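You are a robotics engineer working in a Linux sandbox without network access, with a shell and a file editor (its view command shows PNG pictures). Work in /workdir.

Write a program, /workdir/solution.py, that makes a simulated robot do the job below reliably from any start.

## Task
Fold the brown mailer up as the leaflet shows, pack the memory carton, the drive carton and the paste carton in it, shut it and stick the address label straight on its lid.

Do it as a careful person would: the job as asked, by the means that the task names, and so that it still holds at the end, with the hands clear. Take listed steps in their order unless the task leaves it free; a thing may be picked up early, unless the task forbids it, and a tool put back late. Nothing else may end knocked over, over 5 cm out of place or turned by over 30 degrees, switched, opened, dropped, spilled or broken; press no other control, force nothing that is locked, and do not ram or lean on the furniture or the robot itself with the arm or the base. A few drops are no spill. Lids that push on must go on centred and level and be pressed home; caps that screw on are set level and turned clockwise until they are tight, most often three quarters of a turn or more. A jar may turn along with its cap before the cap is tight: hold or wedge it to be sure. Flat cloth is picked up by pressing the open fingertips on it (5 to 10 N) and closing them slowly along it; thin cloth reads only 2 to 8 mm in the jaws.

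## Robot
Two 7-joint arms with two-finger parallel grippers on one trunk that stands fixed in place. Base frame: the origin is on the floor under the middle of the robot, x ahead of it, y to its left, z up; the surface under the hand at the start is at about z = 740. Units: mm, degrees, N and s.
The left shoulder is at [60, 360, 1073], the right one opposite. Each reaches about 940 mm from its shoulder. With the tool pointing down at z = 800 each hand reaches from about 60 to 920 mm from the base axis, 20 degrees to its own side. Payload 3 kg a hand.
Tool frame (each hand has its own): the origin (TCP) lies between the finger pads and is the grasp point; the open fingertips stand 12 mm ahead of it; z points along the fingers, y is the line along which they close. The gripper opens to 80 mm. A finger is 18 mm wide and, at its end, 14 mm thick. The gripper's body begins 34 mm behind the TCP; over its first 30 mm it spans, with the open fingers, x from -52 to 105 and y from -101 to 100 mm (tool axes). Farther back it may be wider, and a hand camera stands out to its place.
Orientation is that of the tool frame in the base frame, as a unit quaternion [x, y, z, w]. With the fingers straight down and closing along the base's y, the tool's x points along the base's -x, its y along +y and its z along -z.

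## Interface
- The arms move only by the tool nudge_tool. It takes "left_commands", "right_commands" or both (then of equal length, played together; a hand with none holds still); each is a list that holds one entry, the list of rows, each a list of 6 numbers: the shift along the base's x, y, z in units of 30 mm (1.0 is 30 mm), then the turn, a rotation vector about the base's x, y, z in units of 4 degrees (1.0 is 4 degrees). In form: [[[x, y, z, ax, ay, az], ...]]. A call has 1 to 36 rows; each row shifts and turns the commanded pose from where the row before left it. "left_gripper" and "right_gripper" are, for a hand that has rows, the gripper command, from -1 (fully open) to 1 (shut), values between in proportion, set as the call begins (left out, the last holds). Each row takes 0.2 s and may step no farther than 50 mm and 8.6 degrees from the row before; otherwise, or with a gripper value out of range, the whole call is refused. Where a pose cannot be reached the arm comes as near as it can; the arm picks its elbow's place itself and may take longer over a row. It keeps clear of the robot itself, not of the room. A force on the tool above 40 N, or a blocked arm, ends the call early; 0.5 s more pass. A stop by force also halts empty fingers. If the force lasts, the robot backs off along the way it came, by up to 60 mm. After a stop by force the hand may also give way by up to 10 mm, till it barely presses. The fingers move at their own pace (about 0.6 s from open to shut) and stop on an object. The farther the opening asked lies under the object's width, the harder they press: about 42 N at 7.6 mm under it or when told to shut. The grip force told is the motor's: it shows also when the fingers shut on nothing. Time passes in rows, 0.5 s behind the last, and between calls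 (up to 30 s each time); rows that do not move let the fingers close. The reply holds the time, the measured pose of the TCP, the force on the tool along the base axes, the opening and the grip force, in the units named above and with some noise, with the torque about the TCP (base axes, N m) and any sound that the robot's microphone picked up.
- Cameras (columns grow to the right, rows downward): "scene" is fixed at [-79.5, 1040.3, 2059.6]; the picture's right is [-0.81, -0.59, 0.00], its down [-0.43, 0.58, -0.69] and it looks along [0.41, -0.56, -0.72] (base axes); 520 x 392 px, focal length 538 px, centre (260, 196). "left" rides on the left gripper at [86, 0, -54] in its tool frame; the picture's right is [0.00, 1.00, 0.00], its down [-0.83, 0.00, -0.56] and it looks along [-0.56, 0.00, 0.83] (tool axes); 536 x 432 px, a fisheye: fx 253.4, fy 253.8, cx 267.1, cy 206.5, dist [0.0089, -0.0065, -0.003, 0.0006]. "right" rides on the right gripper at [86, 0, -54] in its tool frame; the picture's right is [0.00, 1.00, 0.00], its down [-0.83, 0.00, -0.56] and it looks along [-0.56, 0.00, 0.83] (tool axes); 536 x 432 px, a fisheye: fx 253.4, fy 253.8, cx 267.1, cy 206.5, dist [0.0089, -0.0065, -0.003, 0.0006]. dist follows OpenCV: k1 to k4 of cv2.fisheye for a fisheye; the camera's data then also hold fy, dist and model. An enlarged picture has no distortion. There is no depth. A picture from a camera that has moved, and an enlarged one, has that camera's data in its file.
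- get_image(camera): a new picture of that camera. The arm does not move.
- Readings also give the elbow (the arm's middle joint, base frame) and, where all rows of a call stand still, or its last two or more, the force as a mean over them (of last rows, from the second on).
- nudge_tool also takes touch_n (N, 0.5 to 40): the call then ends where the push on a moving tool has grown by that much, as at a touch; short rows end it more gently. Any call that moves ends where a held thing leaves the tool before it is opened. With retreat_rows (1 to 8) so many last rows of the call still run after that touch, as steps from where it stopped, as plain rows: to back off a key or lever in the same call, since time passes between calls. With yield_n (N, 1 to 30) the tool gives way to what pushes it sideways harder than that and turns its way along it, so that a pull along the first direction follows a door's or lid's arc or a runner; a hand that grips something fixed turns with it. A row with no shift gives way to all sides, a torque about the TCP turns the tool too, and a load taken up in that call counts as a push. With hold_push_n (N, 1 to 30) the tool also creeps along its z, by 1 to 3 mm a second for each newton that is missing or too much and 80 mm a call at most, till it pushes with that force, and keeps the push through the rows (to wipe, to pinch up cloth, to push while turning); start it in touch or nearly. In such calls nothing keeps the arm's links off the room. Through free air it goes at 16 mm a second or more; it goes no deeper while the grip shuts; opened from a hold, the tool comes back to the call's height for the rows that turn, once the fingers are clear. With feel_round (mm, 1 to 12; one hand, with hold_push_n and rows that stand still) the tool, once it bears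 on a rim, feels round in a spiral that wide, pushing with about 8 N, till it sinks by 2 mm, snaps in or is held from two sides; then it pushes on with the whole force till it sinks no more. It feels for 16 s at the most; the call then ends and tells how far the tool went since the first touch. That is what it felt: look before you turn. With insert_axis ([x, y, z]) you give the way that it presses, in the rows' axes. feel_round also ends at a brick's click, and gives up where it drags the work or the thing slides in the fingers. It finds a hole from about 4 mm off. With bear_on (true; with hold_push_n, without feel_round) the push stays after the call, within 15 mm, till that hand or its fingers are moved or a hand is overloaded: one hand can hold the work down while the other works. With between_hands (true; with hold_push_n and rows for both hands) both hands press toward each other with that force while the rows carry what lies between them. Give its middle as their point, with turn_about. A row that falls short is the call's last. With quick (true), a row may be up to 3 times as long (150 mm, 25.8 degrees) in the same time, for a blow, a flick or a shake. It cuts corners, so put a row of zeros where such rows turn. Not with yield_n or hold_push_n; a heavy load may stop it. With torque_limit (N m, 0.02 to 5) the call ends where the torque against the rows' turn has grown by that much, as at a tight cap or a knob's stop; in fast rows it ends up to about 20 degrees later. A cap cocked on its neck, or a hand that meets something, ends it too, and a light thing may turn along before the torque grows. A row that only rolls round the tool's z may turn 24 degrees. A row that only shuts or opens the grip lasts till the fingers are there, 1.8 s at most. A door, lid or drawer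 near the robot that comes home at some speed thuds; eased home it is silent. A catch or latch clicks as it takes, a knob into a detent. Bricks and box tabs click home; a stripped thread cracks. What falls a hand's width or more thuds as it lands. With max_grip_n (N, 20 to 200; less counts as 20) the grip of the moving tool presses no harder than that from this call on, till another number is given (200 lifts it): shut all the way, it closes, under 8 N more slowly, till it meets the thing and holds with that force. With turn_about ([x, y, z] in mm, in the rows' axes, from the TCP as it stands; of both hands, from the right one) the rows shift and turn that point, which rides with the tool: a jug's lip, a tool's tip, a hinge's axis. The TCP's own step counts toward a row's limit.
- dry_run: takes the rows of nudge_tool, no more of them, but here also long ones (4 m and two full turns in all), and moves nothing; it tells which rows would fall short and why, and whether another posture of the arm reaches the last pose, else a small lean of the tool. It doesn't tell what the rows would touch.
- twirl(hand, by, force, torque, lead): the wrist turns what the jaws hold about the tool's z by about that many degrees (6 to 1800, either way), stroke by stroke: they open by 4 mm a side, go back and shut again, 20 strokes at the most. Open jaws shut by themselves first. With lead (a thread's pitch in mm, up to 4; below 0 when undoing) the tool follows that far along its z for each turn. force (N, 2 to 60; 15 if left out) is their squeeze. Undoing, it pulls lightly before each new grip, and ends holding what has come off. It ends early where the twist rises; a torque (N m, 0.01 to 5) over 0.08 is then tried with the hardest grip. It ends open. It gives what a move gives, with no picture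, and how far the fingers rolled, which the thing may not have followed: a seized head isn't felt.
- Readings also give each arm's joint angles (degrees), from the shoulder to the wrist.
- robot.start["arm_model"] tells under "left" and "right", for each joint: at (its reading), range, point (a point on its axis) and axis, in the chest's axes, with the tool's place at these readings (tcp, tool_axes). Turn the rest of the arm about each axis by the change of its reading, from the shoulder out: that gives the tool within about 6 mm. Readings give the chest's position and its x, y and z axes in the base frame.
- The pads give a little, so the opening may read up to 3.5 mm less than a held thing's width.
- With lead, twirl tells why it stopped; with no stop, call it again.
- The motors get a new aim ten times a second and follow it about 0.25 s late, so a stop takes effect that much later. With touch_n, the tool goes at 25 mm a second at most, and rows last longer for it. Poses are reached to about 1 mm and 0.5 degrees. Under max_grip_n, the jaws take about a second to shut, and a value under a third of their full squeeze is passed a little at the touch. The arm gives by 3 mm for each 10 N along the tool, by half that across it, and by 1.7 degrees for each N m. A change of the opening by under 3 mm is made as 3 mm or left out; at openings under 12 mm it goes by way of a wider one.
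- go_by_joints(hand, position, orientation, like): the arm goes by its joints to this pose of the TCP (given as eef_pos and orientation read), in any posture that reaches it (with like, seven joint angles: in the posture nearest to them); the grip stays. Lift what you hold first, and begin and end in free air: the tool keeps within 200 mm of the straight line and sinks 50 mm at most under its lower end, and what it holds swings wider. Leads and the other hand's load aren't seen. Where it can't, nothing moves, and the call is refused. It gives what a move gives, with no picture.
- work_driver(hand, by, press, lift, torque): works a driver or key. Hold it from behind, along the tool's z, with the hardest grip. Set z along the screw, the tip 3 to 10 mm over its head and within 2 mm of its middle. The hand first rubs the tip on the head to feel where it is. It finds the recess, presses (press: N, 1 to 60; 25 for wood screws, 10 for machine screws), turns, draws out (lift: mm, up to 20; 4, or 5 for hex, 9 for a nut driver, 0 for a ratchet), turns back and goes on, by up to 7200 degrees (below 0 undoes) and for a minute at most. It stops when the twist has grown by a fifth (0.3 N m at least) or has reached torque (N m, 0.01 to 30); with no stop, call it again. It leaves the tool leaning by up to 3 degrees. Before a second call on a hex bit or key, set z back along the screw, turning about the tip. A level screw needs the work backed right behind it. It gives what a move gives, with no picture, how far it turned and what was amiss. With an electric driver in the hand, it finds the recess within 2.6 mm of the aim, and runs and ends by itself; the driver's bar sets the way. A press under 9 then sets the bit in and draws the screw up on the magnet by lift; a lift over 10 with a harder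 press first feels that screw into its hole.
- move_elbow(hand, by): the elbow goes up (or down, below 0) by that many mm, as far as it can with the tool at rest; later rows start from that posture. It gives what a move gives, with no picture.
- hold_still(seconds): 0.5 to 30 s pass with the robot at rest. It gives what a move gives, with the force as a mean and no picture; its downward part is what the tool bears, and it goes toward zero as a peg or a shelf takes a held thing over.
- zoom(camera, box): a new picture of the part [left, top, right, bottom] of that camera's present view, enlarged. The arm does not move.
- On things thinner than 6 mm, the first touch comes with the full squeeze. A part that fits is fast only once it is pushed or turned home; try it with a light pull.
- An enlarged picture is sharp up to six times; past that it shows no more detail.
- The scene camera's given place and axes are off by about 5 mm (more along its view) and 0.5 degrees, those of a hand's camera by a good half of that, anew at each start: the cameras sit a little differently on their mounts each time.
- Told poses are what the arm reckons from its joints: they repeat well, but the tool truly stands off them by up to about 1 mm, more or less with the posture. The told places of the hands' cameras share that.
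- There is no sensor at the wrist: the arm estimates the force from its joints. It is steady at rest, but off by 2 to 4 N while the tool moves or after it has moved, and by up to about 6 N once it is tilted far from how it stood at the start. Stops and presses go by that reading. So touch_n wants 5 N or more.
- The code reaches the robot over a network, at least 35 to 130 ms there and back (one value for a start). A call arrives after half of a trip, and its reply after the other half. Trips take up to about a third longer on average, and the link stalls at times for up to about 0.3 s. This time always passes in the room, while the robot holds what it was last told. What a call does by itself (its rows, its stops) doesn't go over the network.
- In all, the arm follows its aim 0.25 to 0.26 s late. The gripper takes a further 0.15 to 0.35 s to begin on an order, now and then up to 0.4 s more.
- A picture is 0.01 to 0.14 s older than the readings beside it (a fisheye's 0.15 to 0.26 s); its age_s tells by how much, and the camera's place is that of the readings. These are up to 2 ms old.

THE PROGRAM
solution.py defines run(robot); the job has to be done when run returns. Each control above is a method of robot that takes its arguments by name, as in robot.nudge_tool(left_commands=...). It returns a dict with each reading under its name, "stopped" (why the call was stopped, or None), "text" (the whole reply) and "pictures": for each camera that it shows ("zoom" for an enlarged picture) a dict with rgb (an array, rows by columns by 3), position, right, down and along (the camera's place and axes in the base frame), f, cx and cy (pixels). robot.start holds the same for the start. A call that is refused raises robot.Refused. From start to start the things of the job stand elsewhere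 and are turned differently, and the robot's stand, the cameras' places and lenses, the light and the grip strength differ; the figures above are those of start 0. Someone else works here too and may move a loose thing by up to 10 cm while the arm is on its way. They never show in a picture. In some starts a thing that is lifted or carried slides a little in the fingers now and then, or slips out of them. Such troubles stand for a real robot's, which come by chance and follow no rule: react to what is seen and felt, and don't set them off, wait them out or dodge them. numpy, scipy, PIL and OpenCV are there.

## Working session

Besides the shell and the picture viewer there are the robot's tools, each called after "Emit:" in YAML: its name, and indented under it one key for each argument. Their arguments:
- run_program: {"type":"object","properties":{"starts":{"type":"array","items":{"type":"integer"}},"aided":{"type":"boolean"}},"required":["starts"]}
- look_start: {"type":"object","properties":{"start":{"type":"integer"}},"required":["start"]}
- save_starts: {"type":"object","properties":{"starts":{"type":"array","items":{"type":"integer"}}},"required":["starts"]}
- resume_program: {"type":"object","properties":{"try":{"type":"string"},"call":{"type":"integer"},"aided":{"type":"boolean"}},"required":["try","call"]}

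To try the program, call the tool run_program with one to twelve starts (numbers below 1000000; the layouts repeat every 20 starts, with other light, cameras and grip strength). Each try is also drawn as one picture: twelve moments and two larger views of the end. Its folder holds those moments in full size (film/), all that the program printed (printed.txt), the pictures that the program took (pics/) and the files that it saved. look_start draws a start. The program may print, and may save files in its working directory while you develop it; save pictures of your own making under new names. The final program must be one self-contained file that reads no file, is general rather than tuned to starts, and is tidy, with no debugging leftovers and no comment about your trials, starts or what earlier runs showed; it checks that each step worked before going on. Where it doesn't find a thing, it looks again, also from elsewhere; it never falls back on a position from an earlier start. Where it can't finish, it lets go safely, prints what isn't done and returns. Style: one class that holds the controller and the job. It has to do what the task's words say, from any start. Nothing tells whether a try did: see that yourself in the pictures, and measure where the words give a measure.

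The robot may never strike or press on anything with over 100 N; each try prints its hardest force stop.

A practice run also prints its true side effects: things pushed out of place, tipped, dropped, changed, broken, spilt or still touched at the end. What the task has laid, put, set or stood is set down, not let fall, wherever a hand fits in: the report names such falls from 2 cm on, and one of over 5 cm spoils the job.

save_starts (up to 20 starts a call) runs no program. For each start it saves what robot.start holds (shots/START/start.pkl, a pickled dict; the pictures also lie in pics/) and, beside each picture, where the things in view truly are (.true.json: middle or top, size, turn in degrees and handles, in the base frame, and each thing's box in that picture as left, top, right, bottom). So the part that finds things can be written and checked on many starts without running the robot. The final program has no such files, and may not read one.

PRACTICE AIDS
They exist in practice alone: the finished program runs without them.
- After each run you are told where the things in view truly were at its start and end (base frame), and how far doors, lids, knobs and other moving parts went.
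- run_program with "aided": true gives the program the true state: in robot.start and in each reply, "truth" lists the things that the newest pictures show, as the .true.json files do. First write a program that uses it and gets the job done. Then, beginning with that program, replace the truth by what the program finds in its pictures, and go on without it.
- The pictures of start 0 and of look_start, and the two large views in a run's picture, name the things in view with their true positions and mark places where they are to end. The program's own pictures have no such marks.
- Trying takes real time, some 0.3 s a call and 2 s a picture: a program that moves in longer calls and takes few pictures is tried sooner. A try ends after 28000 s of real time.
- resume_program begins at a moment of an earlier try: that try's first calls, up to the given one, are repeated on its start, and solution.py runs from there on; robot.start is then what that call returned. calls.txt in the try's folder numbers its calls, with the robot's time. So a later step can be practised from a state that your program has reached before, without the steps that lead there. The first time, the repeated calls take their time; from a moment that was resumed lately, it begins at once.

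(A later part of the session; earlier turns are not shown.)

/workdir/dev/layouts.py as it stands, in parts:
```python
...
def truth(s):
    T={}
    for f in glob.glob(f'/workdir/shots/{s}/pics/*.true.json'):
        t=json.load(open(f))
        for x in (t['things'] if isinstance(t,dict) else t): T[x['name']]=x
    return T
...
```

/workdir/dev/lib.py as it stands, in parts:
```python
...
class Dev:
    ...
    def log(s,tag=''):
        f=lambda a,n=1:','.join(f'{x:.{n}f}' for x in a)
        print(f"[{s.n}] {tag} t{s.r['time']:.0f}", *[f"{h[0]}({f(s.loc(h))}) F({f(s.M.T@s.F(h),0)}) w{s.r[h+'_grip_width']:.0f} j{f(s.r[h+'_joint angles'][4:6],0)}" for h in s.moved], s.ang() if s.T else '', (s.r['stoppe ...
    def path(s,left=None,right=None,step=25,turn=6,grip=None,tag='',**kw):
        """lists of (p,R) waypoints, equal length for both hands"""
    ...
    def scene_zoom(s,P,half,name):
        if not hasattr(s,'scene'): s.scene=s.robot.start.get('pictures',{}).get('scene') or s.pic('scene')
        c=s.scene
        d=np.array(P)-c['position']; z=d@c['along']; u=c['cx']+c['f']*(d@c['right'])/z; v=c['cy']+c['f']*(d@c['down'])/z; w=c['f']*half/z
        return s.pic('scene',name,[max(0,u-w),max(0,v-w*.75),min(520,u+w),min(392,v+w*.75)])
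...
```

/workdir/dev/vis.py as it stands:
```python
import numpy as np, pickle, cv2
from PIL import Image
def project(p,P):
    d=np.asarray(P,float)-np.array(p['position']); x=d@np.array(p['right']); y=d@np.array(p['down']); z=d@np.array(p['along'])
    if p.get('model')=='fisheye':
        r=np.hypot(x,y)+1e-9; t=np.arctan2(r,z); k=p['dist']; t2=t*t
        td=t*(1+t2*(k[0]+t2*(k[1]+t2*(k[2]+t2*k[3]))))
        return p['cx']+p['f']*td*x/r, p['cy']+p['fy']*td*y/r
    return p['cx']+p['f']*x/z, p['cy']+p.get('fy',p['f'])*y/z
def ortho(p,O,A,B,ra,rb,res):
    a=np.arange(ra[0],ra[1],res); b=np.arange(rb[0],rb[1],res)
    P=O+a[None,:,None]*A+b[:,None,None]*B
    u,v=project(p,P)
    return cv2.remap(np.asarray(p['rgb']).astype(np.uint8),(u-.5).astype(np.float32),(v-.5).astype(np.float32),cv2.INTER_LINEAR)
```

View /tmp/z.png

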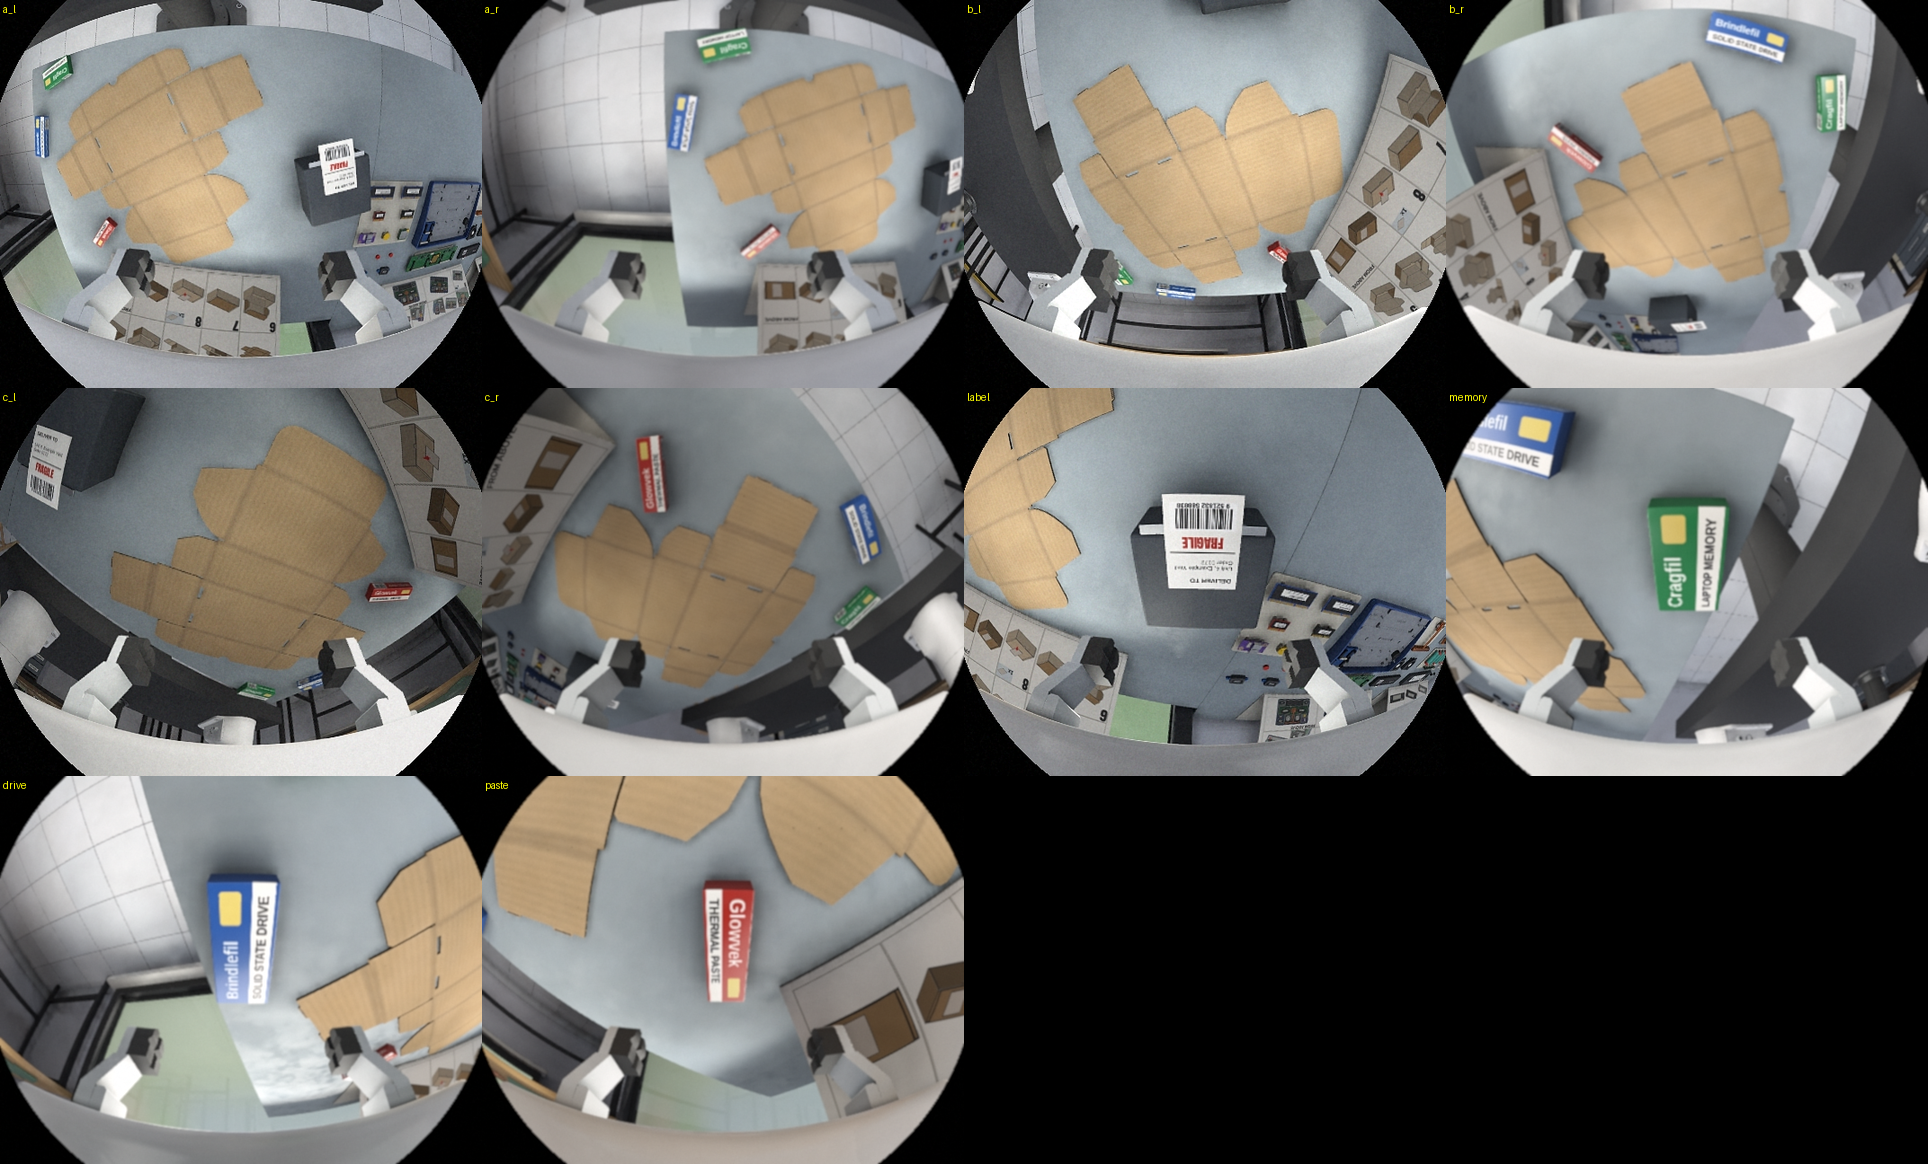

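```bash
cd /workdir; cat > dev/data.py <<'E'
import pickle,glob,numpy as np
from PIL import Image
def load(run):
    d=glob.glob(f'/workdir/runs/{run}')[0]; out,T=pickle.load(open(d+'/data.pkl','rb'))
    return {n:(h,dict(p,rgb=np.array(Image.open(f'{d}/{n}.png').convert('RGB'))),r) for n,h,p,r in out},T
NOM={'brown mailer':(0,0),'lid':(179.5,0),'tuck flap':(265,0),'left inner wall':(0,206.7),'right inner wall':(0,-206.7),'left outer wall':(0,132),'right outer wall':(0,-132),'back wall':(90.5,0),'left wall top':(0,169.7),'right wall top':(0,-169.7)}
def flat(T):
    k=[n for n in NOM if n in T]; a=np.array([complex(*NOM[n]) for n in k]); b=np.array([complex(*T[n]['centre'][:2]) for n in k])
    r=np.sum((b-b.mean())*np.conj(a-a.mean())); r/=abs(r); o=b.mean()-r*a.mean(); return np.array([o.real,o.imag,np.degrees(np.angle(r))])
E
python3 - <<'E'
import sys,pickle,numpy as np,cv2
sys.path.insert(0,'dev')
from layouts import truth
from vis import project
np.set_printoptions(precision=2,suppress=True,linewidth=200)
S=set()
for s in range(20):
    st=pickle.load(open(f'shots/{s}/start.pkl','rb')); T=truth(s); m=T['brown mailer']; a=np.radians(m['yaw']+90); M=np.array([[np.cos(a),-np.sin(a)],[np.sin(a),np.cos(a)]])
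    S.add(str([T[n]['size'] for n in ('brown mailer','memory carton','drive carton','paste carton','address label')]))
    o=[]
    for cam in ('left','right'):
        c=st['pictures'][cam]; im=np.asarray(c['rgb']).astype(float)
        def col(uv):
            P=np.column_stack([np.array(uv)@M.T+m['centre'][:2],np.full(len(uv),741)]); u,v=project(c,P); k=(v>0)&(v<280)&(u>0)&(u<535)
            return np.median(im[v[k].astype(int),u[k].astype(int)],0) if k.any() else np.full(3,np.nan)
        b=col([(u,v) for u in range(60,230,10) for v in range(-80,80,10)]); t=col([(u,s*v) for u in range(240,290,5) for v in range(100,130,5) for s in (1,-1)])
        f=lambda c:f'{c.mean():4.0f} rb{np.log(c[0]/c[2]):5.2f} rg{np.log(c[0]/c[1]):5.2f}'
        o.append(f(b)+' /'+f(t))
    print(f'{s:2}',' | '.join(o))
print(S)
E
```

```text
 0  150 rb 0.45 rg 0.14 / 151 rb-0.06 rg-0.06 |  162 rb 0.54 rg 0.20 / 158 rb 0.03 rg 0.00
 1  154 rb 0.41 rg 0.15 / 159 rb-0.08 rg-0.05 |  162 rb 0.52 rg 0.20 / 167 rb 0.02 rg-0.01
 2  104 rb 0.55 rg 0.24 / 120 rb 0.00 rg 0.00 |  106 rb 0.58 rg 0.26 / 123 rb 0.05 rg 0.04
 3  180 rb 0.29 rg 0.13 / 148 rb-0.20 rg-0.09 |  154 rb 0.33 rg 0.16 / 138 rb-0.17 rg-0.06
 4  169 rb 0.49 rg 0.20 / 174 rb-0.03 rg-0.02 |  168 rb 0.47 rg 0.19 / 179 rb-0.04 rg-0.02
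 5  155 rb 0.44 rg 0.15 / 176 rb-0.07 rg-0.06 |  136 rb 0.41 rg 0.14 / 150 rb-0.10 rg-0.07
 6  202 rb 0.52 rg 0.18 / 186 rb 0.07 rg 0.00 |  183 rb 0.55 rg 0.18 / 170 rb 0.06 rg-0.02
 7  170 rb 0.56 rg 0.23 / 158 rb 0.04 rg 0.01 |  184 rb 0.54 rg 0.22 / 171 rb 0.03 rg 0.01
 8  145 rb 0.36 rg 0.13 / 145 rb-0.11 rg-0.07 |  155 rb 0.35 rg 0.14 / 162 rb-0.12 rg-0.07
 9  148 rb 0.39 rg 0.12 / 173 rb-0.12 rg-0.09 |  126 rb 0.44 rg 0.15 / 152 rb-0.08 rg-0.07
10  151 rb 0.58 rg 0.25 / 169 rb 0.07 rg 0.04 |  116 rb 0.57 rg 0.23 / 128 rb 0.06 rg 0.02
11  114 rb 0.49 rg 0.19 / 124 rb-0.06 rg-0.05 |  122 rb 0.63 rg 0.27 / 127 rb 0.09 rg 0.04
12  204 rb 0.39 rg 0.13 / 187 rb-0.07 rg-0.05 |  201 rb 0.32 rg 0.09 / 191 rb-0.15 rg-0.10
13  136 rb 0.36 rg 0.13 / nan rb  nan rg  nan |  136 rb 0.31 rg 0.11 / 149 rb-0.22 rg-0.12
14  165 rb 0.39 rg 0.16 / 183 rb-0.12 rg-0.06 |  141 rb 0.44 rg 0.18 / 154 rb-0.07 rg-0.04
15  150 rb 0.50 rg 0.21 / 176 rb-0.01 rg 0.00 |  133 rb 0.51 rg 0.20 / 154 rb-0.01 rg-0.01
16  144 rb 0.44 rg 0.18 / 161 rb-0.08 rg-0.04 |  135 rb 0.44 rg 0.17 / 144 rb-0.10 rg-0.04
17  133 rb 0.45 rg 0.18 / 109 rb-0.06 rg-0.04 |  159 rb 0.39 rg 0.16 / 100 rb-0.11 rg-0.06
18  134 rb 0.47 rg 0.19 / 146 rb-0.05 rg-0.03 |  146 rb 0.51 rg 0.18 / 162 rb 0.02 rg-0.02
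19  151 rb 0.38 rg 0.13 / 162 rb-0.12 rg-0.07 |  164 rb 0.55 rg 0.23 / 175 rb 0.04 rg 0.02
{'[[196.0, 113.0, 3.0], [85.0, 46.0, 16.0], [98.0, 40.0, 16.0], [90.0, 28.0, 17.0], [60.0, 85.0, 0.0]]'}
```

```bash
mkdir -p /workdir/src; cd /workdir/src; cat > a_head.py <<'E'
"""Folds the mailer, packs the three cartons, shuts the lid and sticks the address label on it.

Lengths are in mm and angles in degrees. A pose is (position, rotation matrix) in the base frame.
The mailer's frame has its origin on the table under the middle of its floor, u toward the lid
and v to the left. A side is 1 for the mailer's left and -1 for its right.
"""
import cv2
import numpy as np
from scipy import ndimage
from scipy.spatial.transform import Rotation

LEFT, RIGHT = 'left', 'right'
HAND = {1: LEFT, -1: RIGHT}
X, Y, Z = np.eye(3)
TABLE = 740.0
TIP = 12.0
HALF = 1.35


def vec(*values):
    return np.array(values, float)


def unit(vector):
    return vector / np.linalg.norm(vector)


def turn(axis, degrees):
    return Rotation.from_rotvec(np.radians(degrees) * axis).as_matrix()


def polar(degrees, along, across=0.0):
    c, s = np.cos(np.radians(degrees)), np.sin(np.radians(degrees))
    return vec(along * c - across * s, along * s + across * c)


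def frame(z, x):
    z = unit(z)
    x = unit(x - z * (x @ z))
    return np.column_stack([x, np.cross(z, x), z])


def wrap(degrees):
    return (degrees + 180) % 360 - 180


def oblong(u0, u1, v0, v1):
    return [(u0, v0), (u1, v0), (u1, v1), (u0, v1)]


def mirrored(corners, su, sv):
    return [(su * u, sv * v) for u, v in corners]


EAR = [(60, 95.2), (60, 146), (63, 148.5), (108, 148.5), (122, 124), (123.5, 95.2)]
WING = [(128, 87), (130, 100), (138, 115), (153, 132), (174, 147), (208, 147), (228, 87)]
TUCK = [(234, 83), (278, 83), (291, 76), (296.5, 63)]
# name: parent, a point of the crease, the crease's axis, outline on the flat blank
PANELS = {
    'floor': (None, None, None, oblong(-56.5, 56.5, -98, 98)),
    'front': ('floor', (-56.5, 0), Y, oblong(-125.5, -56.5, -95.2, 95.2)),
    'back': ('floor', (56.5, 0), -Y, oblong(56.5, 124.5, -95.2, 95.2)),
    'lid': ('back', (124.5, 0), -Y, oblong(124.5, 234, -87, 87)),
    'tuck': ('lid', (234, 0), -Y, TUCK + mirrored(TUCK, 1, -1)[::-1]),
}
for _side, _name in HAND.items():
    PANELS.update({f'{_name} {part}': (parent, (0, _side * crease), _side * X, mirrored(corners, 1, _side))
                   for part, parent, crease, corners in (
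                       ('front ear', 'front', 95.2, mirrored(EAR, -1, 1)),
                       ('back ear', 'back', 95.2, EAR),
                       ('wing', 'lid', 87, WING),
                       ('outer', 'floor', 98, oblong(-58.5, 58.5, 98, 166.3)),
                       ('top', f'{_name} outer', 166.3, oblong(-58.5, 58.5, 166.3, 173.1)),
                       ('inner', f'{_name} top', 173.1, [(-54, 173.1), (54, 173.1), (51, 240.5), (-51, 240.5)]))})
# name: size, colour channel that stands out
CARTONS = {'memory': ((85, 46, 16), 1), 'drive': ((98, 40, 16), 2), 'paste': ((90, 28, 17), 0)}
LABEL_HEIGHT = 75.0

E
cat > b_see.py <<'E'

    # ---- Pictures ----

    def develop(self, hand, picture):
        """A picture with its colour maps, its camera's data and the parts that the robot hides."""
        rgb = np.asarray(picture['rgb'], np.float32)
        white = np.median(rgb[-22:-4, 200:336].reshape(-1, 3), axis=0)
        view = {key: picture[key] for key in ('f', 'fy', 'cx', 'cy', 'dist')}
        view.update(hand=hand, at=vec(*picture['position']),
                    axes=np.column_stack([picture[key] for key in ('right', 'down', 'along')]))
        logs = np.log(cv2.GaussianBlur(rgb * (white.mean() / white), (0, 0), 0.7) + 10)
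        red, green, blue = logs.transpose(2, 0, 1)
        view['logs'] = logs
        view['card'] = np.clip((red - blue - 0.04) / 0.34, 0, 1) * np.clip((0.52 - red + green) / 0.15, 0, 1) \
            * np.clip((red - green + 0.06) / 0.08, 0, 1)
        view['memory'] = np.clip((green - np.maximum(red, blue) - 0.06) / 0.2, 0, 1)
        view['drive'] = np.clip((np.minimum(blue - green, (blue - red) / 2) - 0.1) / 0.22, 0, 1)
        view['paste'] = np.clip((red - green - 0.33) / 0.3, 0, 1)
        view['light'] = np.clip((logs.mean(2) - 4.0) / 1.5, 0, 1)
        hidden = np.ones(red.shape, np.uint8)
        cv2.circle(hidden, (int(view['cx']), int(view['cy'])), 262, 0, -1)
        for owner in HAND.values():
            balls = self.balls(self.pose(owner), self.opening(owner))
            if owner == hand:
                balls = balls[balls[:, 3] < 45][:-1]
            else:
                arm = np.linspace(balls[-2, :3], self.reading[owner + '_elbow'], 8)
                balls = np.vstack([balls, np.column_stack([arm, np.full(8, 85)])])
            spots = self.project(view, balls[:, :3])
            sizes = np.arcsin(np.minimum(balls[:, 3] / np.linalg.norm(balls[:, :3] - view['at'], axis=1), 1))
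            for spot, size in zip(spots, sizes):
                cv2.circle(hidden, (int(spot[0]), int(spot[1])), int(1.05 * view['f'] * size + 2), 1, -1)
        hidden[[0, 1, -2, -1]] = hidden[:, [0, 1, -2, -1]] = 1
        view['seen'] = 1 - hidden.astype(np.float32)
        return view

    @staticmethod
    def balls(pose, opening):
        """Balls (x, y, z, radius) that cover a hand: fingers, body, wrist and, last, the camera."""
        parts = [(0, s * (opening / 2 + 7 + 12 * t), 5 - 38 * t, 13 + 5 * t) for s in (1, -1) for t in np.linspace(0, 1, 4)]
        parts += [(0, y, -67, 44) for y in np.linspace(-68, 68, 5)]
        parts += [(0, 0, -118, 70), (0, 0, -165, 62), (0, 0, -215, 62), (88, 0, -54, 25)]
        parts = np.array(parts, float)
        return np.column_stack([parts[:, :3] @ pose[1].T + pose[0], parts[:, 3]])

    def project(self, view, points):
        """Pixels of base-frame points in a fisheye view, allowing for how the camera sits on its mount."""
        mount = self.mounts[view['hand']]
        local = ((points - view['at']) @ view['axes'] - mount[:3]) @ turn(mount[3:], 1)
        radius = np.hypot(local[..., 0], local[..., 1]) + 1e-9
        angle = np.arctan2(radius, local[..., 2])
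        bent = angle * np.polyval([*view['dist'][::-1], 1], np.minimum(angle, 1.4) ** 2) / radius
        return np.stack([view['cx'] - 0.5 + view['f'] * bent * local[..., 0],
                         view['cy'] - 0.5 + view['fy'] * bent * local[..., 1]], axis=-1)

    @staticmethod
    def sample(image, pixels, order=1):
        return ndimage.map_coordinates(image, [pixels[..., 1], pixels[..., 0]], order=order)

    @staticmethod
    def outline(corners, step=4.0):
        """Points along a closed polygon."""
        corners = np.array(corners, float)
        return np.vstack([np.linspace(a, b, int(np.linalg.norm(b - a) / step) + 1, endpoint=False)
                          for a, b in zip(corners, np.roll(corners, -1, axis=0))])

    @staticmethod
    def spread(faces, step):
        """Points inside convex faces."""
        points = np.vstack([face.mean(0) + share * (face - face.mean(0)) for face in faces for share in (0.3, 0.6, 0.88)])
        return points[np.unique(np.round(points / step), axis=0, return_index=True)[1]]

    @staticmethod
    def placed(points, place):
        """Points of a thing that stands on the table at (x, y, heading)."""
        return points @ turn(Z, place[2]).T + vec(place[0], place[1], TABLE)

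    def mailer_faces(self, folds, eye=None):
        """Outline of each panel in the mailer's frame: the face that shows from the eye, else the middle."""
        moves, faces = {}, {}
        for name, (parent, crease, axis, _) in PANELS.items():
            rotation, shift = moves.get(parent, (np.eye(3), np.zeros(3)))
            if parent:
                bend, pivot = turn(axis, folds.get(name, 0)), vec(*crease, HALF)
                rotation, shift = rotation @ bend, shift + rotation @ (pivot - bend @ pivot)
            moves[name] = rotation, shift
            faces[name] = self.rims[name] @ rotation.T + shift
            if eye is not None:
                faces[name] += HALF * np.sign((eye - faces[name][0]) @ rotation[:, 2]) * rotation[:, 2]
        return faces

    def carton_faces(self, size):
        """The coloured faces of a carton; a white stripe runs along its top."""
        a, b, height = size[0] / 2, size[1] / 2, size[2]
        foot = oblong(-a, a, -b, b)
        faces = [[(*p, height) for p in oblong(-a, a, -0.2 * b, b)]]
        faces += [[(*p, 0), (*q, 0), (*q, height), (*p, height)] for p, q in zip(foot, foot[1:] + foot[:1])]
        return [self.outline(face, 3) for face in faces]

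    def search(self, views, colour, points, weights, guess, span, step):
        """The place near the guess where the points best match a colour map, and its score from -1 to 1."""
        maps = [(cv2.GaussianBlur(view[colour], (0, 0), 1.5) * 2 - 1) * view['seen'] for view in views]
        best, span, step = vec(*guess[:3]), vec(*span), vec(*step)
        for _ in range(3):
            xs, ys, headings = (c + np.arange(-int(s / d), int(s / d) + 1) * d for c, s, d in zip(best, span, step))
            shifts = np.stack(np.meshgrid(xs, ys, [TABLE], indexing='ij'), axis=-1).reshape(-1, 1, 3)
            scores = np.array([sum(self.sample(image, self.project(view, points @ turn(Z, heading).T + shifts), 0) @ weights
                                   for view, image in zip(views, maps)) for heading in headings])
            row, column = np.unravel_index(scores.argmax(), scores.shape)
            best, span, step = vec(*shifts[column, 0, :2], wrap(headings[row])), np.minimum(span, step * 1.01), step / 3
        seen = sum(self.sample(view['seen'], self.project(view, self.placed(points, best)), 0) @ abs(weights) for view in views)
        return best, scores.max() / max(seen, 0.3 * abs(weights).sum())

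    def edges(self, view, colour, faces, reach):
        """Where the picture has the edges that belong to the silhouette of the faces.

        Gives the indices of the outline points that found one, their normals and the edges' offsets
        along them, and how many points were looking.
        """
        rings = [self.project(view, face) for face in faces]
        filled = np.zeros(view['seen'].shape, np.uint8)
        for ring in rings:
            cv2.fillPoly(filled, [np.round(ring * 8).astype(np.int32)], 1, shift=3)
        pixels = np.vstack(rings)
        tangents = np.vstack([np.roll(ring, -1, axis=0) - np.roll(ring, 1, axis=0) for ring in rings])
        normals = tangents[:, ::-1] * (1, -1) / (np.linalg.norm(tangents, axis=1, keepdims=True) + 1e-9)
        ahead, behind = (sum(self.sample(filled, pixels + s * k * normals, 0).astype(int) for k in (2, 4)) for s in (1, -1))
        normals *= np.sign(behind - ahead)[:, None]
        steps = np.arange(-reach - 3, reach + 3.1, 0.5)
        lines = pixels[:, None] + steps[:, None] * normals[:, None]
        index = np.flatnonzero((abs(behind - ahead) == 2) & (self.sample(view['seen'], lines, 0).min(1) > 0))
        slope = -ndimage.gaussian_filter1d(self.sample(view[colour], lines[index]), 2, axis=1, order=1, mode='nearest')
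        peak = (slope * np.exp(-0.5 * (steps / reach) ** 2))[:, 5:-5].argmax(1) + 5
        before, top, after = (slope[np.arange(len(index)), peak + k] for k in (-1, 0, 1))
        found = (top > (0.02 if colour == 'light' else 0.04)) & (top > 0.97 * np.maximum(before, after))
        offsets = steps[peak] + np.clip(0.25 * (after - before) / np.maximum(2 * top - before - after, 1e-6), -0.5, 0.5)
        keep = index[found]
        return keep, normals[keep], (pixels[keep] * normals[keep]).sum(1) + offsets[found], len(index)

    def fit(self, views, colour, shape, guess, slack, reaches=(10, 5, 3, 2)):
        """Fits the values of shape(values, view), a list of faces, to the edges of a colour map.

        The slack tells how far each value may be off. Gives the values, the share of the outline that
        agrees with them, and how uncertain each value remains.
        """
        guess, slack = np.array(guess, float), np.array(slack, float)
        values = guess.copy()
        for reach in reaches:
            matches = [self.edges(view, colour, shape(values, view), reach) for view in views]

            def misses(trial):
                return np.concatenate([(self.project(view, np.vstack(shape(trial, view))[keep]) * normals).sum(1) - aims
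                                       for view, (keep, normals, aims, _) in zip(views, matches)])

            miss = misses(values)
            slopes = np.column_stack([(misses(values + nudge) - miss) / 0.05 for nudge in 0.05 * np.eye(len(values))])
            change = np.zeros(len(values))
            for scale in np.geomspace(reach, reach / 4, 5):
                weights = 0.3 / (1 + ((miss + slopes @ change) / scale) ** 2) ** 2
                normal = slopes.T * weights @ slopes + np.diag(slack ** -2)
                change = -np.linalg.solve(normal, slopes.T * weights @ miss + (values - guess) / slack ** 2)
            values = values + change
        agree = np.count_nonzero(abs(misses(values)) < 1.6) / max(sum(match[3] for match in matches), 25)
        return values, agree, np.sqrt(np.diag(np.linalg.inv(normal)))

    def mailer_shape(self, values, view, folds):
        eye = (view['at'] - vec(values[0], values[1], TABLE)) @ turn(Z, values[2])
        return [self.placed(face, values) for face in self.mailer_faces(folds, eye).values()]

    def calibrate(self, views, place):
        """Finds how both cameras sit on their mounts from views of the flat blank, and the blank's place."""
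        def shape(values, view):
            self.mounts = {LEFT: values[3:9], RIGHT: values[9:]}
            return self.mailer_shape(values, view, {})

        values, agree, _ = self.fit(views, 'card', shape, [*place, *np.zeros(12)],
                                    [30, 30, 10] + [3, 3, 3, 0.35, 0.35, 0.35] * 2, (10, 6, 4, 3, 2, 2))
        return values[:3], agree
E
cat > t1.py <<'E'
import sys,time; sys.path.insert(0,'/workdir/dev')
from data import *
exec(open('a_head.py').read()+'class J:\n'+open('b_see.py').read()+'''
    def __init__(s):
        s.mounts={LEFT:np.zeros(6),RIGHT:np.zeros(6)}
        s.rims={n:s.outline([(*c,HALF) for c in p[3]]) for n,p in PANELS.items()}
    def pose(s,h): return vec(*s.reading[h+'_eef_pos']),Rotation.from_quat(s.reading[h+'_orientation']).as_matrix()
    def opening(s,h): return s.reading[h+'_grip_width']
''')
np.set_printoptions(precision=2,suppress=True,linewidth=200)
def views(j,D):
    W={}
    for n,(h,p,r) in D.items(): j.reading=r; W[n]=j.develop(h,p); W[n]['rgb']=p['rgb']
    return W
if __name__=='__main__':
  for s in range(100,110):
    D,T=load(f'072_start{s}'); j=J(); W=views(j,D); t0=time.time()
    pts=j.spread(j.mailer_faces({}).values(),28)
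    p,sc=j.search([W['a_l'],W['a_r']],'card',pts,np.ones(len(pts)),(480,50,0),(240,330,180),(30,30,12)); t1=time.time()
    o=[]
    for names in (('a_l','a_r','b_l','b_r'),('a_l','a_r','b_l','b_r','c_l','c_r')):
        q,ag=j.calibrate([W[n] for n in names],p); o+=[q-flat(T),round(ag,2)]
    print(s,len(pts),p-flat(T),round(sc,2),*o,j.mounts[LEFT],j.mounts[RIGHT],round(t1-t0,1),round(time.time()-t1,1))
E
python3 t1.py
```

```text
100 184 [ 0.38  0.67 -1.13] 0.84 [ 1.44 -0.49 -0.08] 0.77 [1.   0.43 0.11] 0.79 [ 1.43 -4.79 -3.08 -0.21 -0.19 -0.48] [-0.48  0.8   1.28 -0.06  0.26 -0.06] 0.6 1.6
101 184 [-0.92 -4.39  0.5 ] 0.96 [ 0.13  0.85 -0.1 ] 0.85 [-0.38  0.37 -0.12] 0.8 [ 1.39  0.4  -2.08 -0.28  0.01 -0.  ] [ 2.46 -3.35  2.62 -0.04  0.36  0.03] 0.5 1.5
102 184 [-8.4   0.61 -0.37] 0.79 [-0.35 -0.51  0.33] 0.73 [-0.86  0.74  0.29] 0.77 [-1.59  0.53  0.75 -0.21 -0.11 -0.32] [ 0.04  4.69 -0.2  -0.23  0.29 -0.35] 0.5 1.5
103 184 [0.42 4.16 0.33] 0.97 [ 1.72  2.21 -0.08] 0.81 [ 1.38  2.   -0.05] 0.74 [ 1.47 -0.62 -0.56  0.02  0.03 -0.57] [ 0.07 -1.24  1.37 -0.16 -0.17 -0.11] 0.5 1.6
104 184 [-4.51  0.88  0.2 ] 0.96 [-0.72 -0.54  0.03] 0.77 [-0.94 -0.2   0.1 ] 0.78 [-0.29  0.18 -0.01 -0.27  0.    0.04] [ 0.7  -0.56  5.67 -0.2   0.1  -0.08] 0.6 1.6
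105 184 [-3.66  5.77 -0.44] 0.96 [-1.14 -0.86  0.16] 0.84 [-0.08  0.42 -0.13] 0.81 [ 2.89 -1.51  2.09 -0.38 -0.22 -0.44] [-2.1  -2.9  -0.57 -0.2  -0.13  0.  ] 0.5 1.8
106 184 [-2.86  3.42 -0.38] 0.97 [-0.25 -1.36  0.39] 0.76 [ 0.19 -2.64  0.31] 0.73 [ 1.15 -0.76  2.73 -0.3  -0.23 -0.16] [-1.04 -2.87 -2.98 -0.33  0.23 -0.38] 0.5 1.6
107 184 [-1.23 -0.93 -0.23] 0.89 [ 1.23  0.35 -0.13] 0.83 [ 1.47 -0.31 -0.15] 0.82 [ 3.73 -0.65 -2.27 -0.29 -0.03  0.18] [-0.76 -0.82  2.02  0.08  0.07  0.07] 0.6 1.8
108 184 [ 0.63  2.87 -0.52] 0.95 [-0.33  0.28  0.2 ] 0.81 [-0.49  0.49  0.13] 0.77 [ 1.49  1.31 -7.09  0.26 -0.07 -0.58] [ 1.37 -0.61 -0.63 -0.03 -0.01  0.11] 0.5 1.5
109 184 [-0.02 -0.53 -0.35] 0.96 [-1.08 -0.42 -0.07] 0.8 [-0.41 -0.29 -0.17] 0.8 [ 2.24 -1.77 -3.31 -0.14  0.15 -0.11] [ 0.58 -0.76 -1.67 -0.01  0.05  0.01] 0.5 1.5
```

```bash
cd /workdir/src; cat > t2.py <<'E'
from t1 import *
res=.4; us=np.arange(-140,310,res); vs=np.arange(-255,255,res); G=np.stack([*np.meshgrid(us,vs,indexing='ij'),np.full((len(us),len(vs)),2.7)],-1)
acc=np.zeros(G.shape[:2]); wt=acc.copy()
for s in range(100,110):
    D,T=load(f'072_start{s}'); j=J(); W=views(j,D); names=('a_l','a_r','b_l','b_r','c_l','c_r')
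    q,ag=j.calibrate([W[n] for n in names],flat(T)); P=j.placed(G,q)
    for n in names:
        px=j.project(W[n],P); w=j.sample(W[n]['seen'],px)/np.linalg.norm(P-W[n]['at'],axis=2)**4; acc+=w*j.sample(W[n]['card'],px); wt+=w
A=acc/wt; np.save('/tmp/A.npy',A)
from PIL import Image,ImageDraw
im=Image.fromarray((A*200).astype(np.uint8)).convert('RGB'); d=ImageDraw.Draw(im)
for n,p in PANELS.items(): d.polygon([((v+255)/res,(u+140)/res) for u,v in p[3]],outline='red')
im.save('/tmp/z.png')
c=max(cv2.findContours((A>.5).astype(np.uint8),cv2.RETR_EXTERNAL,cv2.CHAIN_APPROX_NONE)[0],key=len)
print([(round(float(y*res-140),1),round(float(x*res-255),1)) for x,y in cv2.approxPolyDP(c,1.6,True)[:,0]])
E
python3 t2.py
```

```text
[(-50.4, -238.2), (-48.4, -239.8), (-43.2, -240.2), (-36.8, -242.6), (-23.2, -242.6), (-13.6, -239.8), (14.4, -239.8), (22.8, -242.6), (36.8, -242.6), (41.2, -240.6), (48.8, -239.4), (50.4, -237.4), (51.2, -230.2), (53.2, -171.8), (57.6, -164.6), (57.6, -153.0), (58.8, -146.2), (60.8, -145.4), (66.0, -147.8), (99.2, -148.2), (106.4, -147.0), (109.6, -143.0), (120.0, -124.2), (122.4, -99.0), (127.2, -92.2), (129.2, -95.0), (134.0, -108.2), (140.0, -117.4), (151.2, -129.4), (162.4, -138.6), (171.2, -144.6), (176.0, -146.6), (205.6, -146.2), (208.8, -142.2), (225.6, -95.0), (228.8, -89.4), (234.4, -87.4), (238.8, -83.0), (274.0, -83.0), (283.2, -81.0), (288.4, -77.8), (292.8, -73.0), (295.2, -68.6), (296.8, -61.8), (296.8, 62.2), (295.2, 68.6), (290.8, 75.4), (285.6, 79.4), (277.2, 82.2), (239.6, 82.6), (237.6, 83.4), (234.4, 87.0), (228.8, 89.0), (224.8, 96.6), (207.6, 143.8), (204.8, 145.8), (175.2, 145.8), (166.4, 140.6), (151.2, 129.0), (139.6, 116.6), (132.4, 105.0), (128.4, 93.8), (126.8, 93.0), (122.4, 99.0), (120.4, 122.6), (109.2, 143.4), (106.4, 146.6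), (104.0, 147.4), (66.8, 147.4), (61.2, 145.0), (58.4, 146.2), (57.6, 149.0), (57.6, 163.8), (53.2, 171.4), (50.8, 236.2), (48.4, 239.0), (43.6, 239.4), (37.2, 241.8), (22.0, 241.8), (16.0, 239.4), (-16.0, 239.4), (-22.4, 241.8), (-37.6, 241.8), (-42.4, 239.8), (-49.6, 238.6), (-51.2, 235.8), (-53.6, 173.0), (-54.0, 170.6), (-58.0, 164.2), (-58.4, 148.6), (-59.2, 146.6), (-61.2, 145.4), (-70.0, 147.4), (-104.8, 147.0), (-107.2, 145.8), (-110.8, 141.4), (-119.2, 126.6), (-121.6, 119.8), (-122.8, 100.6), (-125.2, 91.4), (-125.2, 16.2), (-123.6, 11.8), (-117.2, 6.2), (-115.2, 2.2), (-115.2, -3.0), (-116.4, -5.8), (-123.6, -12.2), (-125.2, -16.2), (-125.2, -90.2), (-122.8, -99.8), (-121.6, -119.4), (-120.4, -124.2), (-108.4, -145.4), (-105.6, -147.4), (-66.8, -147.8), (-62.0, -146.2), (-59.2, -147.4), (-58.4, -149.4), (-58.0, -164.2), (-53.6, -171.8), (-52.0, -223.8)]
```

View /tmp/z.png

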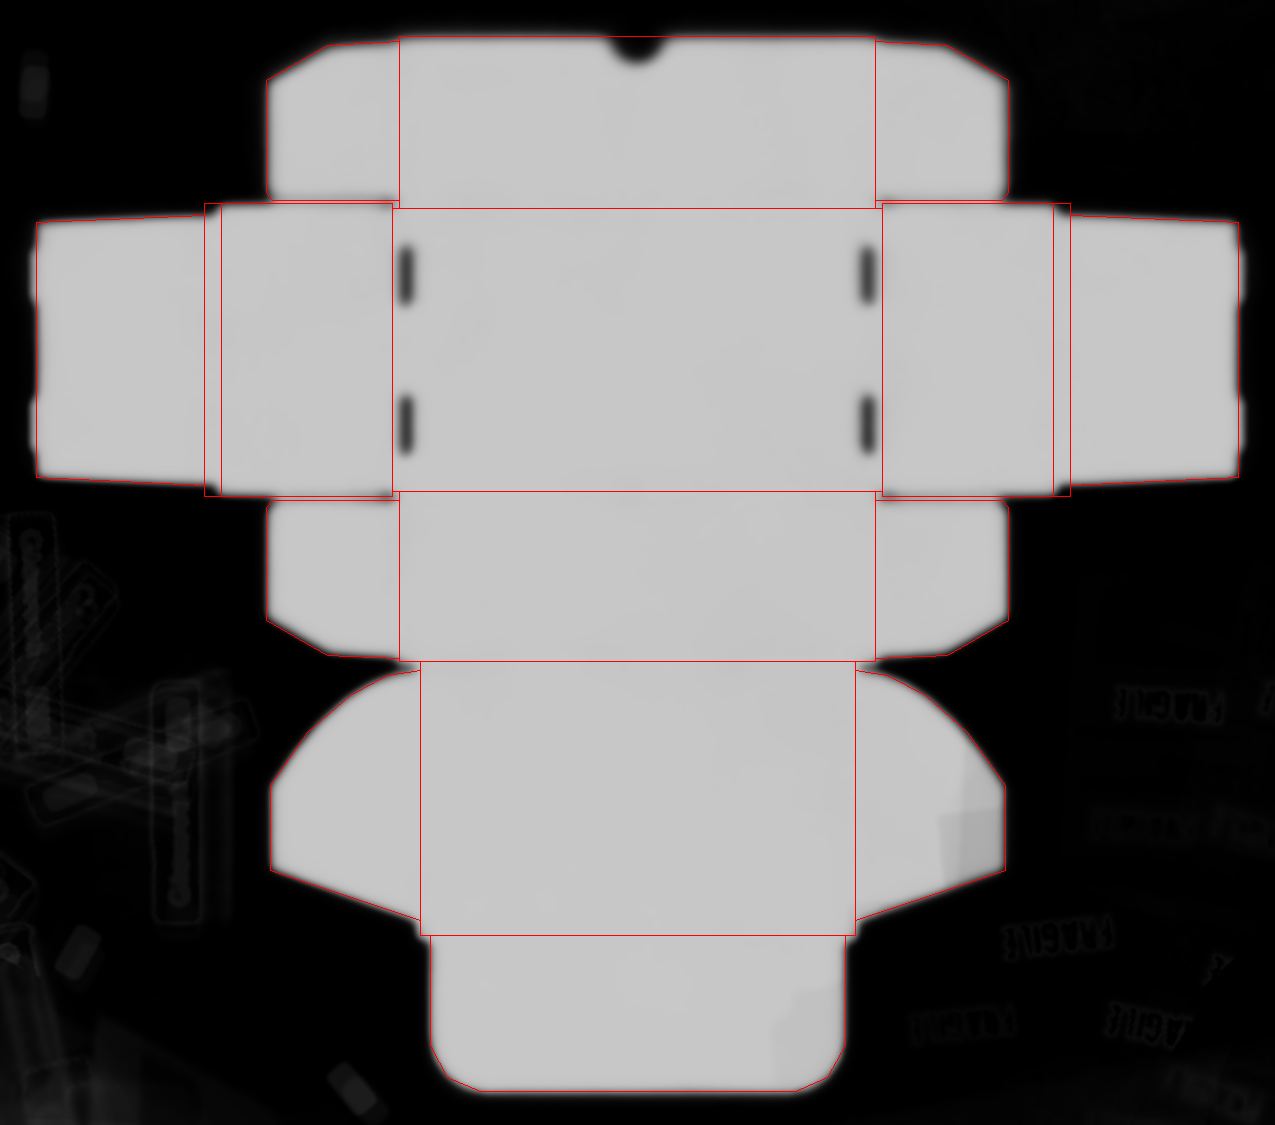

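```bash
cd /workdir/src; python3 - <<'E'
s=open('a_head.py').read()
s=s.replace("EAR = [(60, 95.2), (60, 146), (63, 148.5), (108, 148.5), (122, 124), (123.5, 95.2)]","EAR = [(59, 95.2), (59, 145), (65, 148), (107, 148), (121, 124), (123.3, 95.2)]")
s=s.replace("TUCK = [(234, 83), (278, 83), (291, 76), (296.5, 63)]","TUCK = [(234, 83), (278, 83), (291, 76), (296.5, 63)]\nFRONT = [(-56.5, 95.2), (-125.3, 95.2), (-125.3, 12), (-116, 5)]")
s=s.replace("oblong(-125.5, -56.5, -95.2, 95.2)","FRONT + mirrored(FRONT, 1, -1)[::-1]").replace("oblong(-58.5, 58.5, 166.3, 173.1)","oblong(-54.5, 54.5, 166.3, 173.1)")
open('a_head.py','w').write(s)
E
cat >> b_see.py <<'E'

    def find_carton(self, views, name, guess, span):
        """The place of a carton that lies flat near the guess, or None."""
        size = CARTONS[name]
        faces = self.carton_faces(size)
        inside = self.spread(faces, 11)
        around = self.outline([(*p, size[2] / 2) for p in oblong(-size[0] / 2 - 20, size[0] / 2 + 20,
                                                                  -size[1] / 2 - 20, size[1] / 2 + 20)], 14)
        weights = np.r_[np.ones(len(inside)), np.full(len(around), -0.6)]
        rough, _ = self.search(views, name, np.vstack([inside, around]), weights, guess, (span, span, 90), (14, 14, 18))
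        fits = []
        for flip in (0, 180):
            start, score = self.search(views, name, np.vstack([inside, around]), weights, rough + (0, 0, flip), (14, 14, 6), (3.5, 3.5, 6))
            place, agree, _ = self.fit(views, name, lambda values, view: [self.placed(face, values) for face in faces],
                                       start, (8, 8, 8), (6, 3, 2))
            fits.append((score + agree, place, score, agree))
        return max(fits, key=lambda fit: fit[0])

    def find_label(self, views, guess, span):
        """The place of the label on its feeder, heading from its free end to the feeder, or None."""
        face = self.outline([(*p, LABEL_HEIGHT) for p in oblong(-42.5, 42.5, -30, 30)], 3)
        white = self.spread([face], 13)
        dark = np.array([(u, v, LABEL_HEIGHT) for u in range(-2, 95, 12) for v in range(-48, 49, 12) if abs(v) > 38 or u > 50], float)
        weights = np.r_[np.full(len(white), 1 / len(white)), np.full(len(dark), -1 / len(dark))]
        rough, score = self.search(views, 'light', np.vstack([white, dark]), weights, guess, span, (16, 16, 15))
        place, agree, _ = self.fit(views, 'light', lambda values, view: [self.placed(face, values)], rough, (8, 8, 8), (8, 4, 2))
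        return place, score, agree
E
sed -i "s/^CARTONS = .*/CARTONS = {'memory': (85, 46, 16), 'drive': (98, 40, 16), 'paste': (90, 28, 17)}/; /^# name: size, colour/d" a_head.py
cat > t3.py <<'E'
from t1 import *
for s in range(100,110):
    D,T=load(f'072_start{s}'); j=J(); W=views(j,D); names=('a_l','a_r','b_l','b_r','c_l','c_r'); A=[W[n] for n in names]
    q,ag=j.calibrate(A,flat(T)); o=[]; t0=time.time()
    for n in CARTONS:
        t=T[n+' carton']; tr=vec(*t['centre'][:2],t['yaw']); e=lambda p:vec(*(p-tr)[:2],wrap(2*(p-tr)[2])/2)
        _,p,sc,ag=j.find_carton([W['a_r'],W['b_r']],n,(540,q[1]-230,0),330)
        _,p2,sc2,ag2=j.find_carton([W[n]],n,p,110)
        o.append(f'{e(p).round(0)} {sc:.2f} {ag:.2f} {e(p2).round(0)} {sc2:.2f} {ag2:.2f}|')
    t=T['address label']; tr=vec(*t['centre'][:2],t['yaw']+90); t1=time.time()
    p,sc,ag=j.find_label([W['a_l']],(600,q[1]+250,0),(280,300,180)); p2,sc2,ag2=j.find_label([W['label']],p,(110,110,45))
    print(s,*o,f'{(p-tr).round(0)} {sc:.2f} {ag:.2f} {(p2-tr).round(1)} {sc2:.2f} {ag2:.2f}',round(t1-t0,1),round(time.time()-t1,1))
E
python3 t3.py
```

```text
100 [ 184. -229.  -50.] 0.46 0.00 [ 110. -231.   48.] 0.43 0.00| [  54. -229.  -89.] 0.49 0.00 [ 118. -142.  -54.] 0.54 0.00| [  80. -326.   -5.] 0.47 0.00 [ -25. -249.  -56.] 0.32 0.00| [ -6.  -1. -67.] 0.57 0.19 [-1.4 -0.5 -0.5] 0.55 0.52 2.7 0.3
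101 [ 384. -221.  -71.] 0.47 0.00 [ 249. -356.  -19.] 0.00 0.00| [  86. -222.   22.] 0.47 0.00 [  59. -162.  -31.] 0.54 0.00| [ 196. -293.  -70.] 0.47 0.00 [  77. -184.   22.] 0.21 0.00| [ -5.   2. -66.] 0.59 0.20 [-1.7 -0.7 -0.6] 0.58 0.39 2.1 0.3
102 [ 355. -113.  -86.] 0.47 0.00 [229. -31. -52.] 0.30 0.00| [ 172. -144.  -73.] 0.47 0.00 [ 116. -166.  -64.] 0.30 0.00| [  -5. -155.   82.] 0.50 0.00 [-111. -152.  -67.] 0.32 0.00| [-7.  0.  2.] 0.52 0.78 [-3.3 -1.2 -0.3] 0.51 0.40 2.2 0.3
103 [ 1. -0.  0.] 0.30 0.83 [ 1. -1. -0.] 0.61 0.75| [ 192. -225.  -21.] 0.47 0.00 [ 159. -102.  -55.] 0.49 0.00| [  33. -215.  -32.] 0.50 0.00 [  56. -120.   74.] 0.34 0.00| [-0.  2.  1.] 0.60 0.37 [0.  2.6 0.7] 0.61 0.34 2.2 0.4
104 [-1.  1.  1.] 0.17 0.78 [1. 2. 1.] 0.55 0.75| [ 142. -154.   87.] 0.47 0.00 [ 130. -132.  -66.] 0.30 0.00| [ -33. -252.  -57.] 0.50 0.00 [  24. -167.  -19.] 0.55 0.00| [-355.  -92. -108.] 0.46 0.06 [-472.1 -209.5  186.6] 0.00 0.00 2.2 0.3
105 [ 435. -200.   63.] 0.47 0.00 [ 300. -335.  -65.] 0.00 0.00| [ 287. -129.   51.] 0.57 0.00 [ 170. -213.   42.] 0.42 0.00| [  55. -267.   45.] 0.47 0.00 [  14. -176.  -17.] 0.55 0.00| [-1.  1. -0.] 0.61 0.77 [-0.6  1.9 -0.2] 0.55 0.51 2.3 0.4
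106 [ -58. -121.  -13.] 0.66 0.00 [  -2. -141.   86.] 0.32 0.00| [ 292. -106.  -20.] 0.64 0.00 [165. -79. -32.] 0.54 0.00| [  62. -188.  -24.] 0.66 0.00 [ -44. -185.  -67.] 0.32 0.00| [  -1.    2. -106.] 0.56 0.21 [  0.3  -0.1 181.3] 0.41 0.47 2.8 0.6
107 [-1.  0. -0.] 0.39 0.91 [-1. -1. -0.] 0.65 0.79| [ -84. -351.   72.] 0.47 0.00 [-219. -487.  -56.] 0.00 0.00| [  54. -279.   51.] 0.50 0.00 [  29. -168.  -62.] 0.53 0.00| [  13.  -16. -101.] 0.64 0.53 [  1.3   1.9 183.8] 0.39 0.29 3.4 0.6
108 [ 0. -0.  1.] 0.34 0.86 [0. 0. 1.] 0.63 0.81| [191. -96.  58.] 0.64 0.00 [ 272. -159.   89.] 0.29 0.00| [ 50. -87.  17.] 0.63 0.00 [151. -90. -61.] 0.53 0.00| [-184. -124.  177.] 0.52 0.22 [-90.1 -81.3 170.7] 0.36 0.00 3.4 0.4
109 [-1. -0.  0.] 0.23 0.52 [-1.  0. -0.] 0.52 0.76| [ -8. -17.  -0.] 0.19 0.53 [-1.  1. -0.] 0.22 0.68| [  47. -337.   27.] 0.50 0.00 [ -88. -472.   79.] 0.00 0.00| [-250. -243.  144.] 0.45 0.22 [-367.5 -360.6   79.4] 0.00 0.00 3.3 0.6
```

```bash
cd /workdir/src; cat > t4.py <<'E'
from t1 import *
rows=[]
for s in (100,102,103,106):
    D,T=load(f'072_start{s}'); j=J(); W=views(j,D); r=[]
    for n in ('a_r','drive','paste'):
        v=W[n]; r.append((np.stack([v['paste'],v['memory'],v['drive']],-1)*200+v['card'][...,None]*60+(1-v['seen'][...,None])*40).clip(0,255))
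    for n in ('a_l','label'): r.append(np.repeat(W[n]['light'][...,None]*255,3,2))
    rows.append(np.hstack(r))
Image.fromarray(np.vstack(rows).astype(np.uint8)).resize((1876,1210),Image.LANCZOS).save('/tmp/z.png')
E
python3 t4.py
```

```text
(no output)
```

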